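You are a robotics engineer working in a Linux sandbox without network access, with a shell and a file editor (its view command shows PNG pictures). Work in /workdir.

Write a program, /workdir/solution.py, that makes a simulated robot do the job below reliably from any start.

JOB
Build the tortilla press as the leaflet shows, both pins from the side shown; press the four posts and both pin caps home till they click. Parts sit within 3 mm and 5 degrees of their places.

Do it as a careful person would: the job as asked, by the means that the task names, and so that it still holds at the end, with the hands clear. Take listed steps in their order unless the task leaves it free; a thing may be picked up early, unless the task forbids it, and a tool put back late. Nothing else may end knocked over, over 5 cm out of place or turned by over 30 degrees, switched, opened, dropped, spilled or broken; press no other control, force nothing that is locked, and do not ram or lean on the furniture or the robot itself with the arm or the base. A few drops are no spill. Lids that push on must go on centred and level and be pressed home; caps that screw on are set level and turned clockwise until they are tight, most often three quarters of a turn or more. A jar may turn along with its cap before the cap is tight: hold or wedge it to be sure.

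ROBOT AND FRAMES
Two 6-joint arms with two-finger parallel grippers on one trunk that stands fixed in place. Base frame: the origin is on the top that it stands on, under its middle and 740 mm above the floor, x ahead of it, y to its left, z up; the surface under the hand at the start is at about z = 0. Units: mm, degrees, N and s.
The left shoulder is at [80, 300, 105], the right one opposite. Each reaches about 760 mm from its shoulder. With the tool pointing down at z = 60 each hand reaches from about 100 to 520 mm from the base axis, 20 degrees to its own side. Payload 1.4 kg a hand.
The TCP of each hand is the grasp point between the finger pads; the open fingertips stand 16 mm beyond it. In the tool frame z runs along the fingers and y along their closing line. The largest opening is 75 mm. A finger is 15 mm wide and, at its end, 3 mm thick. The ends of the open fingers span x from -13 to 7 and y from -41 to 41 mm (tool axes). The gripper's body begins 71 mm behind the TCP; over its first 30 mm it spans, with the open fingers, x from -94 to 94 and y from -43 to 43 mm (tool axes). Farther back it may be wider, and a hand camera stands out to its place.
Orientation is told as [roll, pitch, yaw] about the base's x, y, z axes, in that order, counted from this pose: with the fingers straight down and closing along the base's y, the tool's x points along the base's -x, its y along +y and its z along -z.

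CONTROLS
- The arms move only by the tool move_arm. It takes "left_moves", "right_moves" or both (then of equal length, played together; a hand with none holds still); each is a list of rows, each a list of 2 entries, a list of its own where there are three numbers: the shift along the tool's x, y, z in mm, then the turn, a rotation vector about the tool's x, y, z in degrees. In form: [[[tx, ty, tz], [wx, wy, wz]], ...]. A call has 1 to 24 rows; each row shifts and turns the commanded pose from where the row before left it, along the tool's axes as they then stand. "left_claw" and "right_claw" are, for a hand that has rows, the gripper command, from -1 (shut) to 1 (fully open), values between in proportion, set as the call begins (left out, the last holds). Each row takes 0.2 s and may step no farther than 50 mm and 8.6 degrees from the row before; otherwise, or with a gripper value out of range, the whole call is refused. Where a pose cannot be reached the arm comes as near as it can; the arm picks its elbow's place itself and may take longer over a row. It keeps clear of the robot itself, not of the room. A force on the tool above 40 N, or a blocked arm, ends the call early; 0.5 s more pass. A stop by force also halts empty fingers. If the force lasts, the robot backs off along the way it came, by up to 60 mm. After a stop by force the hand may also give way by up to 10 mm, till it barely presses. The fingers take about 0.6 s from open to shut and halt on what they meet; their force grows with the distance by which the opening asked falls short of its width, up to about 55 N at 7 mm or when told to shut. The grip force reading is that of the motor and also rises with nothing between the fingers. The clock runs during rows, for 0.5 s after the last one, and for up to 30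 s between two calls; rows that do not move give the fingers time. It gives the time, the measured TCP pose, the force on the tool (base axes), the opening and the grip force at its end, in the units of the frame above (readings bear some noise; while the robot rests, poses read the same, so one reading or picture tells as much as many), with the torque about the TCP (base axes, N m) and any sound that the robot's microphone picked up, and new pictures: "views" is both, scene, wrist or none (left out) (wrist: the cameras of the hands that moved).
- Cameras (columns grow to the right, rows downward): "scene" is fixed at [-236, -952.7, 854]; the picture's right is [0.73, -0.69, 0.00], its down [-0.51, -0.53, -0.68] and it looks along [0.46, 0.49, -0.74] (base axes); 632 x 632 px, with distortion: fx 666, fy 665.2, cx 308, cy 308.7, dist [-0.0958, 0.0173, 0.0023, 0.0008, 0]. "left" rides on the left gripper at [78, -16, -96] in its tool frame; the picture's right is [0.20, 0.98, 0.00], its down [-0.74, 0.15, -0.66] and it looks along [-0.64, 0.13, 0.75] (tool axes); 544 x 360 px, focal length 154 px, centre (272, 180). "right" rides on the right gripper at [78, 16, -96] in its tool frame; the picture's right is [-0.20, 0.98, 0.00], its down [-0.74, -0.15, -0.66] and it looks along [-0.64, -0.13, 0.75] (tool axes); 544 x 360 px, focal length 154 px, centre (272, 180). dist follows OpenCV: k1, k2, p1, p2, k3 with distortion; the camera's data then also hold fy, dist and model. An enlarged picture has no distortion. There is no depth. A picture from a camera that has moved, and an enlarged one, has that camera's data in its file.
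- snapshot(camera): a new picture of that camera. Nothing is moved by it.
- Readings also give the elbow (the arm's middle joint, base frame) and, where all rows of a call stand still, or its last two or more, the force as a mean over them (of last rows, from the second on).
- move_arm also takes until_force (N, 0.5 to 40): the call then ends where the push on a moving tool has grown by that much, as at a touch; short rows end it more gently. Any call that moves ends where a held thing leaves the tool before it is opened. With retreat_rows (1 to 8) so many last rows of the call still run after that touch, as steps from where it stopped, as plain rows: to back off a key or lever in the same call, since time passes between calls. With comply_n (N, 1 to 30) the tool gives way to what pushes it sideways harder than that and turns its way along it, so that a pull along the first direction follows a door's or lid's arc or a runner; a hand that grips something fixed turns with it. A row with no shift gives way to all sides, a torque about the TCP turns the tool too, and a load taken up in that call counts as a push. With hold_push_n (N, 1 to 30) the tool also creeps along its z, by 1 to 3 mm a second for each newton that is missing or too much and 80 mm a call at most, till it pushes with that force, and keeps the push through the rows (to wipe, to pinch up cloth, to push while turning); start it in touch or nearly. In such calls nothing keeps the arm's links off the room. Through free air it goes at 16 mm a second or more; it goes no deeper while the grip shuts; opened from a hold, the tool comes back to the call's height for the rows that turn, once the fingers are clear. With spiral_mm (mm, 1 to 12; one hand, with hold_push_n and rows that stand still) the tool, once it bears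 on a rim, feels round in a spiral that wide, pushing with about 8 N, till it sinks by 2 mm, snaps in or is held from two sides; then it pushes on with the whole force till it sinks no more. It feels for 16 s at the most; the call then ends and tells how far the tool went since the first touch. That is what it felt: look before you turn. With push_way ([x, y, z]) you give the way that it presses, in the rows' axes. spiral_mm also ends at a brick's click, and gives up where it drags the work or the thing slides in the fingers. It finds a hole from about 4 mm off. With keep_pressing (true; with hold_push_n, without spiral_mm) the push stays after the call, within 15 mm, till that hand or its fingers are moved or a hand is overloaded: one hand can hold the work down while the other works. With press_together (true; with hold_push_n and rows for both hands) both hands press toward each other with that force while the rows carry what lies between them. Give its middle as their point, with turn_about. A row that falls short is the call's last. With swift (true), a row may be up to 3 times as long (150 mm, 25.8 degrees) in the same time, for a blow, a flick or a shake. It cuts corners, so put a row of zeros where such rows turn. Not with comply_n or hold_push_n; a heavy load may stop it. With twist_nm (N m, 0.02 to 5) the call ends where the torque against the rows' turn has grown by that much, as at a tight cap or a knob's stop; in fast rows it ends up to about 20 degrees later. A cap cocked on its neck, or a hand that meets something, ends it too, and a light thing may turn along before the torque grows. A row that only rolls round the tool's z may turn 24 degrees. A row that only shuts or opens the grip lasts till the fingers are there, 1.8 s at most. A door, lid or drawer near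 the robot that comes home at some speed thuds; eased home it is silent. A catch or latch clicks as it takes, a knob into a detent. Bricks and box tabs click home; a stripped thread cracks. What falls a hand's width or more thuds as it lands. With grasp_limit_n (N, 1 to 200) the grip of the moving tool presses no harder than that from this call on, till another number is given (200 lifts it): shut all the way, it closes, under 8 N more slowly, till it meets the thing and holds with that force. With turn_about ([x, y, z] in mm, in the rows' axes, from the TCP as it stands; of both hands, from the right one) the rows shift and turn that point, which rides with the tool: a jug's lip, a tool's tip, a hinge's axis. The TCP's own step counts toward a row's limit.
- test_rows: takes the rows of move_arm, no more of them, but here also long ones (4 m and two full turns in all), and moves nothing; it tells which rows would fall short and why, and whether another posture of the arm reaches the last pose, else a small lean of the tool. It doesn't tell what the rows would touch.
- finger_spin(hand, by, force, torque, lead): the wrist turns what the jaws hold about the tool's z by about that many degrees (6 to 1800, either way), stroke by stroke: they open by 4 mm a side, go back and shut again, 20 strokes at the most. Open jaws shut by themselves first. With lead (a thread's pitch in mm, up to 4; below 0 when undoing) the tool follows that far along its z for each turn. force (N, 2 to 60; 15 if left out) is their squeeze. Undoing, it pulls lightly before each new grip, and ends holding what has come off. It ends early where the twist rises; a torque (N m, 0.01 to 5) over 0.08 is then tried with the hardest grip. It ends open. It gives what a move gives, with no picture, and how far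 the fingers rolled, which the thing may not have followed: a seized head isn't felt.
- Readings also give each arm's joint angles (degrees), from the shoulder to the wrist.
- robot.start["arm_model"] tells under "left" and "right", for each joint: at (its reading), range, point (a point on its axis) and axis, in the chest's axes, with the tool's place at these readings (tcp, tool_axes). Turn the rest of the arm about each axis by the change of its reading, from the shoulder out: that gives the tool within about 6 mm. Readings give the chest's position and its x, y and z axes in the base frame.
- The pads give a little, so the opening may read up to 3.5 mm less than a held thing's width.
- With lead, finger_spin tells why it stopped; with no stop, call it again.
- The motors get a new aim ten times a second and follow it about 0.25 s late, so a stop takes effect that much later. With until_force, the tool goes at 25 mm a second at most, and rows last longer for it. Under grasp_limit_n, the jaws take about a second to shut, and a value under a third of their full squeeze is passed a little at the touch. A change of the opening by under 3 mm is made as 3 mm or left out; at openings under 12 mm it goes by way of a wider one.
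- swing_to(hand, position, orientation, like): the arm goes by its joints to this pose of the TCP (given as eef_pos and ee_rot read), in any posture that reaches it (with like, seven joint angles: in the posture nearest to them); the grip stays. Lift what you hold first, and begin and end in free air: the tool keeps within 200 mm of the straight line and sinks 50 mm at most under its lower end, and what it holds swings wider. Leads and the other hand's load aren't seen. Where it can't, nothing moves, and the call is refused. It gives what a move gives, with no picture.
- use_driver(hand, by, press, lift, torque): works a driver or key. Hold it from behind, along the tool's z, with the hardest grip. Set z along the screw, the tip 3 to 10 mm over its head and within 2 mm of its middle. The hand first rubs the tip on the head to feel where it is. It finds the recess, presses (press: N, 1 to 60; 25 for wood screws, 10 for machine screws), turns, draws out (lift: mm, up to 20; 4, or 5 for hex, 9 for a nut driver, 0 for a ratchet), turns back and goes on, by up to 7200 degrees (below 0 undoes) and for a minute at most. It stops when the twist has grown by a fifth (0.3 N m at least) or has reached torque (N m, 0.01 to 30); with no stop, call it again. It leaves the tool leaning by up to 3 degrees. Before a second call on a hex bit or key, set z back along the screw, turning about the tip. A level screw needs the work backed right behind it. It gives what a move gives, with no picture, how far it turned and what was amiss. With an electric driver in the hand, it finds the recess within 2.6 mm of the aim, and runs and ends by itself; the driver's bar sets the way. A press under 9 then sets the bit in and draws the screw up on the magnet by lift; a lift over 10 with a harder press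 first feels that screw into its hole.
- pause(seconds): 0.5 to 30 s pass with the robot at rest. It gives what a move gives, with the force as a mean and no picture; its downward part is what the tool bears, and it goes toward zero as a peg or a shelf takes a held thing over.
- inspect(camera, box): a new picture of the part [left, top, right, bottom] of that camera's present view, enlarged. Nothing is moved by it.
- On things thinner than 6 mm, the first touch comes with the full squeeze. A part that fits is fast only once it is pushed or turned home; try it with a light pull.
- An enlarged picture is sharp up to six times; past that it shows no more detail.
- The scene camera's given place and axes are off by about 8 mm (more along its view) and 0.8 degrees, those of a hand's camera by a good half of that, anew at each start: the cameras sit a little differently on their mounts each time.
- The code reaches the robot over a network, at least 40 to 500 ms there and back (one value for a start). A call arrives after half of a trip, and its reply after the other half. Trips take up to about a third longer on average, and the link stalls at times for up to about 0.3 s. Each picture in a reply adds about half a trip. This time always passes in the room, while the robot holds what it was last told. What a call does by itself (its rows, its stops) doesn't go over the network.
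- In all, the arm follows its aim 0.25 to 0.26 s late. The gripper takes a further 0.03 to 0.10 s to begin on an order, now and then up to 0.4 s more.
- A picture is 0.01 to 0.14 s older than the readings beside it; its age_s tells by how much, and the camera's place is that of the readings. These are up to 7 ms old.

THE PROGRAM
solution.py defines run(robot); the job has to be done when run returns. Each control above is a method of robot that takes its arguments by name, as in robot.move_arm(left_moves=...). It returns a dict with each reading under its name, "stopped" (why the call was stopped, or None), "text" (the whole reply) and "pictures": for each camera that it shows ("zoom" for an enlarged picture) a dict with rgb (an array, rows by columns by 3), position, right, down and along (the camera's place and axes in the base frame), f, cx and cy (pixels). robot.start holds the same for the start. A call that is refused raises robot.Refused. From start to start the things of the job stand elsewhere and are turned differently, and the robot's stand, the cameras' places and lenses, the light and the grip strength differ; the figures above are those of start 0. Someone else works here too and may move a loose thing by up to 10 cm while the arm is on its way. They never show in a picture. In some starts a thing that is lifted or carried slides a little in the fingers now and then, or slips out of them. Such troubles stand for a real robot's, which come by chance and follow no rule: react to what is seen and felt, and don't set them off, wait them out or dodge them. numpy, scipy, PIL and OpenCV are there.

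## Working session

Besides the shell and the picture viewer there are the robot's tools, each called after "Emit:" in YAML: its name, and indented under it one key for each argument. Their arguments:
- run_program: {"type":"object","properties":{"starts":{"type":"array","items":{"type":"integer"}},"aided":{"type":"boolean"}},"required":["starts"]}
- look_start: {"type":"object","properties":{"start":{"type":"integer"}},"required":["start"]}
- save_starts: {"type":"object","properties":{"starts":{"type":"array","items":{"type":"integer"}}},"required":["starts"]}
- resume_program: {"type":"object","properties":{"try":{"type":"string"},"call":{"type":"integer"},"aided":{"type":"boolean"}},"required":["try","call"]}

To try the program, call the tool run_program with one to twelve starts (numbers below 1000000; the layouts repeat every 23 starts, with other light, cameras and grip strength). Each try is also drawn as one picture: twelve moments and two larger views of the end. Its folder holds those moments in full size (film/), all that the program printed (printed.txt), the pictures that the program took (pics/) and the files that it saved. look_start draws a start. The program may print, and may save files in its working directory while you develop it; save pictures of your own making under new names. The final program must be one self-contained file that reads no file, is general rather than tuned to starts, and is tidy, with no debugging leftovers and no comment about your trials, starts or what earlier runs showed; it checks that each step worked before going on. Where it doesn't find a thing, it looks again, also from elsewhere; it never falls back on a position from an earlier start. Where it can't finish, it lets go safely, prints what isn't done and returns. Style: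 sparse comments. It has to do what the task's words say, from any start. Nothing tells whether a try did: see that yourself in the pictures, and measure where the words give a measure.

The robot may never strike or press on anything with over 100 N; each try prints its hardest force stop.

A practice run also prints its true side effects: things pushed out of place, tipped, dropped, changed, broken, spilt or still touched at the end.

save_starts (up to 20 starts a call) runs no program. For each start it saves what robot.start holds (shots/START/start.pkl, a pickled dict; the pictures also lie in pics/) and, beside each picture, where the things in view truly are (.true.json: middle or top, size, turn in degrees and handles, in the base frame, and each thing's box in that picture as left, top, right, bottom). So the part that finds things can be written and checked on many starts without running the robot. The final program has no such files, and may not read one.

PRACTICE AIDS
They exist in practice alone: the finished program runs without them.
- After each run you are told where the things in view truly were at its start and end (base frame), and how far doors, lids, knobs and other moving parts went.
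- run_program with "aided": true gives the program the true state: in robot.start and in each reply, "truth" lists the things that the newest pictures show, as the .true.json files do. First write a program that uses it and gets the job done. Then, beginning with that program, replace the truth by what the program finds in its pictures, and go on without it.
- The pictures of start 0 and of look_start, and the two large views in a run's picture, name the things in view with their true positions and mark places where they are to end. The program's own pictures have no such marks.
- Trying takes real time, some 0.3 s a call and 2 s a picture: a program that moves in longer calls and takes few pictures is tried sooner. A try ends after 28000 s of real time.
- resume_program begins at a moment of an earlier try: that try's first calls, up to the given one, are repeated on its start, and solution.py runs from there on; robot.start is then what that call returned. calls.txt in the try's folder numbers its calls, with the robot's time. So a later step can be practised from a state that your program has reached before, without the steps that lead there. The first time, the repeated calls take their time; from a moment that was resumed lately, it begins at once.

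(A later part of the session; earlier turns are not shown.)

```bash
cd /workdir && cat src/g_find.py
```

```text
POSTS = {"short post": (24, 60, HINGE_X), "tall post": (32, 84, FULCRUM_X)}
Bar = namedtuple("Bar", "seat x z hold hover clear pitch")
BARS = {"lid": Bar(shift(0, 0, DECK), HINGE_X, 57, (4.5, 32, (-10, 0, 10)), (18, 0, 70), 26, 0),
        "lever": Bar(shift(0, 0, DECK + 42), FULCRUM_X, 81, (15, 14, (-12, 0, 12)), (0, 0, 52), 9, 4)}
SMALL = (*POSTS, "pin", "cap")
PARTS = ("base", "lid", "lever", *SMALL)
HALF_TURN = pose(rot(180 * Z))
UPRIGHT = (np.eye(3),)
ON_ANY_FACE = (rot(90 * X), rot(90 * Y), np.eye(3), rot(180 * X))

# A spot is a dark place that tells a part's ends apart: its point, two lighter points beside it, and its normal.
Kind = namedtuple("Kind", "shape count colour fill enough rests flip spots contrast", defaults=(0.75, 0.8, UPRIGHT, None, (), 0.2))


def holes(x, y, z):
    return [np.array([(x, side * y, z), (x + 7.2, side * y, z), (x - 7.2, side * y, z), side * Y]) for side in (-1, 1)]


def post_kind(name, colour):
    width, height, _ = POSTS[name]
    return Kind(post_shape(width, height), 2, colour, rests=ON_ANY_FACE, flip=about(height / 2 * Z, 180 * Y), spots=holes(0, 8, height - 15))


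KINDS = {
    "base": Kind(base_shape(), 1, "wood", flip=HALF_TURN),
    "lid": Kind(lid_shape(), 1, "wood", flip=HALF_TURN),
    "board": Kind(board_shape(), 1, "wood", flip=HALF_TURN, contrast=0.65,
                  spots=[np.array([(x, y, z), (-27, 10, 8), (24, 5, 8), Z]) for x, y, z in CAP_PLACES]),
    "rack": Kind(rack_shape(), 1, "wood"),
    "crate": Kind(crate_shape(), 1, "wood"),
    "leaflet": Kind(leaflet_shape(), 1, "paper", 0.5),
    "lever": Kind(lever_shape(), 1, "red", enough=0.74, flip=about(10.5 * X, 180 * Z),
                  spots=[np.array([(125, 0, 27), (80, 0, 24), (65, 0, 24), Z])] + holes(FULCRUM_X, 15, 12)),
    "tall post": post_kind("tall post", "red"),
    "jar": Kind(jar_shape(), 2, "red", 0.3, 0.5),
    "short post": post_kind("short post", "brown"),
    "pin": Kind(pin_shape(), 2, "brass", 0.5, 0.66, (rot(-4 * X),)),
    "cap": Kind(cap_shape(), 2, "black", rests=(np.eye(3), rot(90 * X), rot(-90 * X)), flip=HALF_TURN, spots=holes(0, 9, 0)[:1]),
}
Sighting = namedtuple("Sighting", "score seen oriented flat thing")


def core_of(name):
    """Points that show a thing's own colour from every side."""
    if name == "jar":
        return 18 * Z + 18 * spokes(Z, 10)
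    if name == "leaflet":
        return np.array([(-99 + 155 * s, y, 265 * s) for s in (0.05, 0.33, 0.62, 0.9) for y in (-190, -95, 0, 95, 190)])
    solid = KINDS[name].shape.solids[0]
    return np.vstack([solid.centre, solid.centre + 0.62 * (solid.corners[::len(solid.corners) // 8] - solid.centre)])


def floors(things, P):
    """The height of the top that a small part would lie on at each point."""
    out = np.zeros(len(P))
    for thing in things:
        if KINDS[thing.name].colour == "wood":
            solid = thing.shape.solids[0]
            top = apply(thing.T, solid.corners)[:, 2].max()
            within = solid.distance(apply(inv(thing.T), P * (1, 1, 0) + (top - 4) * Z)) < 0
            out[within] = np.maximum(out[within], round(top, 1))
    return out


class Finder:
    """Finds things in one view by their colour and their edges."""

    def __init__(self, cell, view):
        self.cell, self.view, self.depth_doubt = cell, view, 4.0
        self.tones = np.log(cv2.GaussianBlur(view.rgb.astype(np.float32), (0, 0), 1.0) + 12)
        r, g, b = np.moveaxis(self.tones, 2, 0)
        hues = np.dstack([r - g, g - b, g])
        uv = view.project(table_grid(10))
        table = self.at(hues, uv[view.inside(uv) & ~self.at(self.cover(0), uv)])
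        table = table[(np.abs(table[:, :2] - 0.04) < 0.14).all(1) & (table[:, 2] > 4)]
        red, yellow, light = np.moveaxis(hues - (np.median(table, 0) if len(table) > 30 else (0.04, 0.05, 5)), 2, 0)
        grey = (np.abs(red) < 0.15) & (np.abs(yellow) < 0.12)
        self.colours = {
            "wood": (yellow > 0.11) & (yellow < 0.7) & (red < 0.75 * yellow + 0.1),
            "red": (red > 0.25) & (red > 0.9 * yellow),
            "brown": (red > 0.11) & (red < 0.55) & (red > yellow) & (light < 0),
            "brass": (yellow > 0.42) & (red < 0.65 * yellow),
            "black": grey & (light < -0.5),
            "grey": grey,
            "paper": (red < 0.2) & (yellow < 0.25) & (light > -0.45),
        }

    def at(self, image, uv):
        uv = np.clip(np.rint(uv), 0, self.view.size - 1).astype(int)
        return image[uv[..., 1], uv[..., 0]]

    def cover(self, level):
        """The pixels that are taken by the robot and by known things that rise above a level."""
        view, mask = self.view, np.zeros(self.view.size[::-1], np.uint8)
        for thing, _ in view.screens:
            for solid in thing.shape.solids:
                P = apply(thing.T, solid.corners)
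                C = apply(inv(view.T), P)
                if P[:, 2].max() > level + 3 and (C[:, 2] > 15).sum() > 2:
                    hull = cv2.convexHull(np.int32(view.pixels(C[C[:, 2] > 15]).clip(-9000, 9000)))
                    cv2.fillConvexPoly(mask, hull, 1)
        return mask > 0

    def guesses(self, name, shape, keep=7):
        """The likeliest poses from a search over all places, turns and ways to rest."""
        kind, view, core = KINDS[name], self.view, core_of(name)
        size = np.ptp(shape.corners(), axis=0).max()
        step, found = np.clip(size / 24, 2.5, 10), []
        yaws = {"jar": [0], "leaflet": range(-27, 28, 3)}.get(name, np.arange(0, 360, np.clip(900 / size, 4, 15)))
        grid = table_grid(step)
        grid = grid[view.inside(view.project(grid), -view.f * size / 600) & (apply(inv(view.T), grid)[:, 2] > 60)]
        grid[:, 2] = floors(self.cell.things, grid) if name in SMALL else 0
        for level in np.unique(grid[:, 2]):
            # 1: the right colour, 0: hidden, -1: another colour
            cover, own = self.cover(level), self.colours[kind.colour]
            cover[[0, -1]] = cover[:, [0, -1]] = True
            fitting = np.where(cover, 0, np.where(own, 1, -1)).astype(np.int8)
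            ground = cover | ~own & (self.colours["grey"] | self.colours["wood"] & (level > 0))
            for R in kind.rests:
                rest = pose(R, -(R @ core.mean(0)) * (1, 1, 0) - (shape.corners() @ R[2]).min() * Z)
                halo = spokes(Z, 12) * (np.ptp(apply(rest, shape.corners()), axis=0) * 0.7 + 14)
                P = grid[grid[:, 2] == level]
                if size < 100:
                    P = P[self.at(fitting, view.project(P + apply(rest, core.mean(0)))) > 0]
                for yaw in yaws:
                    T = flat(0, 0, yaw) @ rest
                    votes = self.at(fitting, view.project(P[:, None] + apply(T, core)))
                    places = P[((votes > 0).mean(1) > 0.29) & ((votes < 0).mean(1) <= 1 - kind.fill)]
                    if size < 100:
                        places = places[self.at(ground, view.project(places[:, None] + apply(flat(0, 0, yaw), halo))).mean(1) > 0.6]
                    found += self.rate(shape, T, places, step)
        out, k = [], np.ptp(shape.corners(), axis=0).argmax()

        def alike(T, U):
            cos = T[:3, k] @ U[:3, k]
            return np.linalg.norm(apply(T - U, core.mean(0))) < size / 3 and (abs(cos) if name in SMALL else cos) > 0.9

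        for _, T in sorted(found, key=lambda f: -f[0]):
            if len(out) < keep and not any(alike(T, U) for U in out):
                out.append(T)
        return out

    def rate(self, shape, T, places, step):
        view, out = self.view, []
        tiles = np.floor(places[:, :2] / (0.3 * view.T[2, 3] + 60)) @ (1, 100)
        for tile in np.unique(tiles):
            poses = np.tile(T, ((tiles == tile).sum(), 1, 1))
            poses[:, :3, 3] += places[tiles == tile]
            middle = poses[len(poses) // 2]
            edges = shape.outline(apply(inv(middle), view.T[:3, 3]))
            scale = view.f / np.linalg.norm(middle[:3, 3] - view.T[:3, 3])
            score = view.agreement([a[::1 + len(a) // 70] for a in edges], poses, max(2.0, 0.6 * step * scale))
            out += [(score[k], poses[k]) for k in np.argsort(-score)[:4]]
        return out

    def judge(self, thing):
        """How well the picture bears a thing out, what share of it can be seen, and how dark its spots are."""
        view, kind = self.view, KINDS[thing.name]
        samples = view.samples(thing, 3.0)
        whole = len(view.samples(thing, 3.0, True)[0])
        if len(samples[0]) < 12:
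            return 0.0, 0.0, 0.0
        share = edge_rows(view, thing, samples, 0.9)[2] @ samples[2] / samples[2].sum()
        core = apply(thing.T, core_of(thing.name))
        fill = self.at(self.colours[kind.colour], view.project(core))[view.shows(core, thing)]
        darks = []
        for spot in kind.spots:
            P, normal = apply(thing.T, spot[:3]), thing.T[:3, :3] @ spot[3]
            if view.shows(P, thing).all() and normal @ unit(view.T[:3, 3] - P[0]) > 0.3:
                tones = self.at(self.tones[..., 0], view.project(P))
                darks.append(np.clip((tones[1:].min() - tones[0] - kind.contrast) / 0.2, -1, 1))
        dark = np.mean(darks or [0])
        return share * min(1, 0.3 + fill.sum() / max(len(fill), 1) / kind.fill) + 0.1 * dark, len(samples[0]) / whole, dark

    def refine(self, thing, slack, lean=0.0):
        size, ray = np.ptp(thing.corners(), axis=0).max(), unit(thing.middle() - self.view.T[:3, 3])
        tilt = lean + 0.06 * self.depth_doubt + 0.3
        root = np.diag([slack, slack, 0.3 + lean * size / 200, tilt, tilt, min(8, 120 * slack / size)])
        root[:3, 2] += self.depth_doubt * ray
        spread = (shift(*thing.middle()), root)
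        tie = Tie(None, thing, *spread)
        thing.T = search([self.view], thing, [spread], 1800 if lean else 480)
        fit([(self.view, thing)], [thing], [tie], 3 + size / 100)
        return self.judge(thing)

    def denies(self, thing):
        """Whether the place of a known thing is in plain sight and the thing is not there."""
        T = thing.T
        score, seen, _ = self.refine(thing, 3)
        thing.T = T
        return seen > 0.7 and score < KINDS[thing.name].enough - 0.3

    def sight(self, name, shape, T, lean=0.0, before=None):
        """Refines a guess, and the same one turned end for end unless a pose before tells; with lean it need not lie flat."""
        kind = KINDS[name]
        thing = Part(name, shape, T @ kind.flip if before is not None and T[:3, 0] @ before[:3, 0] < 0 else T)
        slack = np.clip(np.ptp(shape.corners(), axis=0).max() / 30, 2, 7) * (1 + lean / 10)
        first = (*self.refine(thing, slack, lean), thing)
        if kind.flip is None or before is not None or first[0] < 0.4:
            return Sighting(*first[:2], True, not lean, thing)
        twin = Part(name, shape, thing.T @ kind.flip)
        worse, (score, seen, dark, thing) = sorted([first, (*self.refine(twin, 1.5), twin)], key=lambda r: r[0])
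        told = not kind.spots or dark > -0.1 and dark - worse[2] > 0.7 and (dark > 0 or name == "cap")
        return Sighting(score, seen, told and score - worse[0] > 0.06, not lean, thing)

    def sightings(self, part, shape):
        name, enough = part.name, KINDS[part.name].enough
        holders = self.cell.named("base" if name in BARS else "board")
        places = [shift(*p) for p in {"pin": PIN_PLACES, "cap": CAP_PLACES}.get(name, ())]
        before = part.T if name in ("base", "board") else None
        out = [self.sight(name, shape, T, 0, before) for T in self.guesses(name, shape)] if holders or not places else []
        if name in PARTS[1:]:
            doubtful = sorted([s for s in out if 0.4 < s.score < enough and s.seen > 0.6], key=lambda s: -s.score)
            fallen = [] if part.T is None else [shift(0, 0, -depth) @ part.T for depth in {0, self.cell.drop(part)}]
            for T in [s.thing.T for s in doubtful[:2]] + fallen:
                s = self.sight(name, shape, T, 9)
                if -7 < s.thing.corners()[:, 2].min() < 75:
                    out.append(s._replace(score=s.score - 0.04))
        if before is not None:
            s = self.sight(name, shape, before, 0, before)
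            out.append(s._replace(score=s.score + (0.25 if name == "base" else 0.05)))
        for holder in holders:
            for place in [BARS[name].seat] if name in BARS and part.T is not None else places:
                thing = Part(name, shape, holder.T @ place, holder)
                score, seen, _ = self.refine(thing, 2.5 if name in BARS else 0.8)
                out.append(Sighting(score + (0.1 if name in BARS else 0.27), seen, True, False, thing))
        return sorted(out, key=lambda s: -s.score)


class Survey:
    """Looks for missing things, first with the scene camera, then with the hands' cameras where it has not seen."""
    STEP = 20

    def __init__(self, cell):
        self.cell, self.grid = cell, table_grid(self.STEP)
        self.missing = [Part(name, kind.shape) for name, kind in KINDS.items() for _ in range(kind.count)]
        self.unseen, self.hints, self.spent = np.ones(len(self.grid)), [], {}
        self.riders, self.trained, self.aligned, self.mislaid = [], [], False, set()

    def forget(self, thing):
        if thing in self.cell.things:
            self.cell.things.remove(thing)
            (self.riders if thing.built else self.missing).append(thing)
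            self.mislaid.add(thing.name)
            for other in [t for t in self.cell.things if t.parent is thing]:
                self.forget(other)

    def whole(self, part):
        """A missing part's shape with all that is built onto it."""
        shape = part.shape
        for rider in self.riders:
            shape = shape.joined(rider.shape, inv(part.T) @ rider.T) if rider.parent is part else shape
        return shape

    def clashes(self, thing):
        """Whether it would take up room that something else has."""
        solid = thing.shape.solids[0]
        inner = apply(thing.T, np.vstack([solid.centre, solid.centre + 0.6 * (solid.corners - solid.centre)]))
        inner[:, 2] += max(0, -thing.corners()[:, 2].min())
        return self.cell.gaps(inner, np.zeros(len(inner))).min() < -1.5

    def reach(self, P):
        return np.min([np.linalg.norm(P - arm.chain.foot, axis=-1) for arm in self.cell.arms], 0)

    def take(self, finder, part, found, lies_flat):
        cell, view = self.cell, finder.view
        self.missing.remove(part)
        if part.T is None:
            part.T = found.T
        cell.things += [t for t in self.riders if t.parent is part]
        self.riders = [t for t in self.riders if t.parent is not part]
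        cell.carry(part, found.T)
        level = floors(cell.things, part.middle()[None])[0] if part.name in SMALL else 0
        below = [t for t in cell.things if level and floors([t], part.middle()[None])[0] == level]
        part.parent, part.floor = found.parent or next(iter(below), None), level if lies_flat else None
        part.doubt = np.array([5, 5, 0.3, 0.5, 0.5, 2.5] if lies_flat else [1.5, 1.5, 0.3, 0.3, 0.3, 0.8] if found.parent else [5, 5, 4, 3, 3, 3])
        part.level()
        cell.things.append(part)
        view.screens.append((part, 0.7))
        if part.name == "base":
            cell.keep_in_sight(apply(part.T, [(x, y, 50) for x in range(-130, 131, 20) for y in range(-100, 101, 25)]))
        if view.carrier is cell.scene and not self.aligned and KINDS[part.name].colour == "wood":
            self.align(view)
            finder.depth_doubt = max(4.0, finder.depth_doubt / 2)

    def align(self, view):
        """Corrects the scene camera's height and tilt, so that what it has found lies flat on the table."""
        things, scene = self.cell.things, self.cell.scene
        ties = [Tie(None, t, shift(*t.middle()), (30, 30, 0.1, 0.03, 0.03, 5)) for t in things]
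        ties.append(Tie(None, Thing(T=camera_pose(self.cell.picture("scene"))), scene.T, (7, 7, 12, 0.7, 0.7, 0.7)))
        ties[-1].b = scene
        for width in (14.0, 3.0):
            fit([(view, t) for t in things], things + [scene], ties, width)

    def examine(self, view, names=KINDS, doubting=False):
        finder, cell = Finder(self.cell, view), self.cell
        if view.carrier is cell.scene and not self.aligned:
            finder.depth_doubt = 20.0
        for thing in [t for t in cell.things if doubting and not t.built and t.name != "base"]:
            if thing in cell.things and finder.denies(thing):
                log('  gone', thing.name, thing.middle().round())
                self.forget(thing)
        view.screens = cell.screens(next((arm for arm in cell.arms if arm.hand is view.carrier), None))
        # The wooden things are much alike, so the best sightings among them are taken first.
        for name, extra in [(n, 0.1) for n in names if KINDS[n].colour == "wood"] + [(n, 0) for n in names]:
            wanted = [t for t in self.missing if t.name == name]
            for s in finder.sightings(wanted[-1], self.whole(wanted[-1])) if wanted else ():
                if wanted and s.seen > 0.15 and s.score > KINDS[name].enough - 0.15 and not self.clashes(s.thing):
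                    log('  sight', name, '%.2f %.2f %d' % s[:3], s.thing.middle().round())
                    if s.score > KINDS[name].enough + extra and s.seen > (0.65 if name == "leaflet" else 0.5) and s.oriented:
                        self.take(finder, wanted.pop(), s.thing, s.flat)
                    elif self.reach(s.thing.middle()) < 680:
                        self.hints.append((s.score * min(1, 0.5 + s.seen) + 0.3 * (name == "leaflet"), s.thing))
        self.aligned = self.aligned or bool(cell.things)
        P = self.grid + np.outer(floors(cell.things, self.grid) + 10, Z)
        sharp = view.f / np.linalg.norm(P - view.T[:3, 3], axis=1) > 0.7
        self.unseen[sharp & view.shows(P)] *= 0.1

    def look_from(self, arm, target):
        cell = self.cell
        plain = cell.view(arm, cell.picture(arm.side))
        anchors = [t for t in cell.things if KINDS[t.name].colour == "wood" and not t.built]
        shown = [len(plain.samples(t)[0]) for t in anchors]
        if max(shown, default=0) > 25:
            anchor = anchors[int(np.argmax(shown))]
            try:
                cell.observe(arm, [anchor], anchor.corners())
            except Lost:
                self.forget(anchor)
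        self.examine(cell.mosaic(arm, target + 185 * spokes(Z, 12), 1.4))
        if not cell.named("leaflet"):
            self.examine(cell.view(arm, cell.robot.snapshot(camera=arm.side)["pictures"][arm.side]), ["leaflet"])

    def next_target(self, needed, thorough):
        """Where to look next, from how far and in which directions; None if there is no need to."""
        cell, names = self.cell, [t.name for t in self.missing]
        urgent = [t for t in self.missing if t.name in needed]
        if not urgent and not (thorough and self.missing):
            return None
        self.hints = sorted([(w, t) for w, t in self.hints if t.name in names and (t in urgent or not self.clashes(t))], key=lambda h: h[0])
        while self.hints and self.hints[-1][0] > 0.6:
            thing = self.hints[-1][1]
            self.hints = [(w, t) for w, t in self.hints if np.linalg.norm(t.middle() - thing.middle()) > 60]
            visits = self.spent[tuple(thing.middle() // 70)] = self.spent.get(tuple(thing.middle() // 70), 0) + 1
            if visits <= 2 and thing.name == "leaflet":
                return thing.middle(), 420, [unit(thing.T[:3, 0] - 0.8 * Z)]
            if visits <= 2:
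                side = thing.T[:3, 1] * (1, 1, 0) * (-1) ** visits
                return thing.middle(), 230 if thing.name == "cap" else 330, [unit(side * (thing.name in SMALL) - Z)]
        places = [t.middle() for t in urgent if t.T is not None] or [t.middle() for t in cell.things if t.name in PARTS] or [(300, 0, 0)]
        near = np.linalg.norm(self.grid[:, None] - places, axis=2).min(1)
        interest = self.unseen * (np.exp(-(near / 170) ** 2) + 0.15 * bool(urgent)) * (self.reach(self.grid) < 620) * (self.grid[:, 0] > 0)
        interest = cv2.GaussianBlur(interest.reshape(len(np.unique(self.grid[:, 1])), -1), (0, 0), 70 / self.STEP).ravel()
        return (self.grid[interest.argmax()], 340, [-Z]) if urgent or interest.max() > 0.25 else None

    def run(self, needed=(), thorough=False):
        """Looks for what is needed and for what has been mislaid; if thorough, for all that may stand in the way."""
        cell, grid = self.cell, table_grid(60)
        self.unseen, self.spent, self.hints = np.ones(len(self.grid)), {}, []
        self.examine(cell.mosaic(None, np.vstack([grid, grid + 270 * Z]), 1.5), doubting=True)
        needed = {*needed, *self.mislaid}
        self.hints += [(0.62, t) for t in self.missing if t.name in needed and t.T is not None]
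        for _ in range(14):
            fresh = [arm for arm in cell.arms if arm not in self.trained and cell.named("base")][:1]
            choice = (cell.named("base")[0].middle(), 330, [-Z]) if fresh else self.next_target(needed | self.mislaid, thorough)
            if choice is None:
                break
            self.trained += fresh
            arm = cell.overlook(*choice, fresh)
            log('survey', [t.name for t in self.missing], choice[0].round(), arm and arm.side)
            if arm:
                self.look_from(arm, choice[0])
                cell.park(arm)
            self.unseen[np.linalg.norm(self.grid - choice[0], axis=1) < 90] *= 0.3
        self.mislaid.clear()
```

```bash
cd /workdir && wc -l src/*.py && ls dev runs | head -120
```

```text
    68 src/a_geom.py
    50 src/b_kin.py
   236 src/c_shapes.py
   233 src/d_vision.py
   230 src/e_arm.py
   390 src/f_cell.py
   377 src/g_find.py
   178 src/h_plan.py
   558 src/i_job.py
     9 src/j_run.py
  2329 total
dev:
all0.jpg
all1.jpg
b.sh
c.py
cal1.py
cal2.py
cal3.py
cal_-10.pkl
col.py
data.py
dims.py
f1.py
f2.py
f3.py
f4.py
f4.sh
f5.py
f6.py
f7.py
f8.py
f9.py
fake.py
fk.sh
full.py
hooks.py
lay2.py
leaf.jpg
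lg.sh
m1.py
m2.py
m3.py
m4.py
m5.py
m6.py
m7.py
o.jpg
off.py
ov.py
p1.py
p2.py
p3.py
p4.py
p5.py
p6.py
pk.py
pl.py
probe_base.py
ps.py
q1.py
q2.py
q3.py
q4.py
q5.py
q6.py
q7.py
q8.py
r101.py
r24.py
r24b.py
r45.py
r45b.py
rp.py
rv.py
s1.py
s2.py
sm.py
src_029
src_030
sub.py
t1.pkl
t1.py
t2.py
t3.py
t4.py
t5.pkl
t5.py
t6.py
t7.py
tm.py
z11.jpg
z20.jpg

runs:
002_start1
004_start11
005_start11
005_start20
006_start22
007_start13
008_start14
008_start21
009_start13
010_start13
011_start13
012_start13
013_start13
014_start13
014_start9
015_start13
016_start13
017_start13
018_start13
019_start13
020_start13
021_start13
022_start28
022_start35
023_start36
024_start37
024_start38
024_start39
025_start48
025_start49
025_start59
025_start61
026_start23
026_start24
026_start29
026_start44
```

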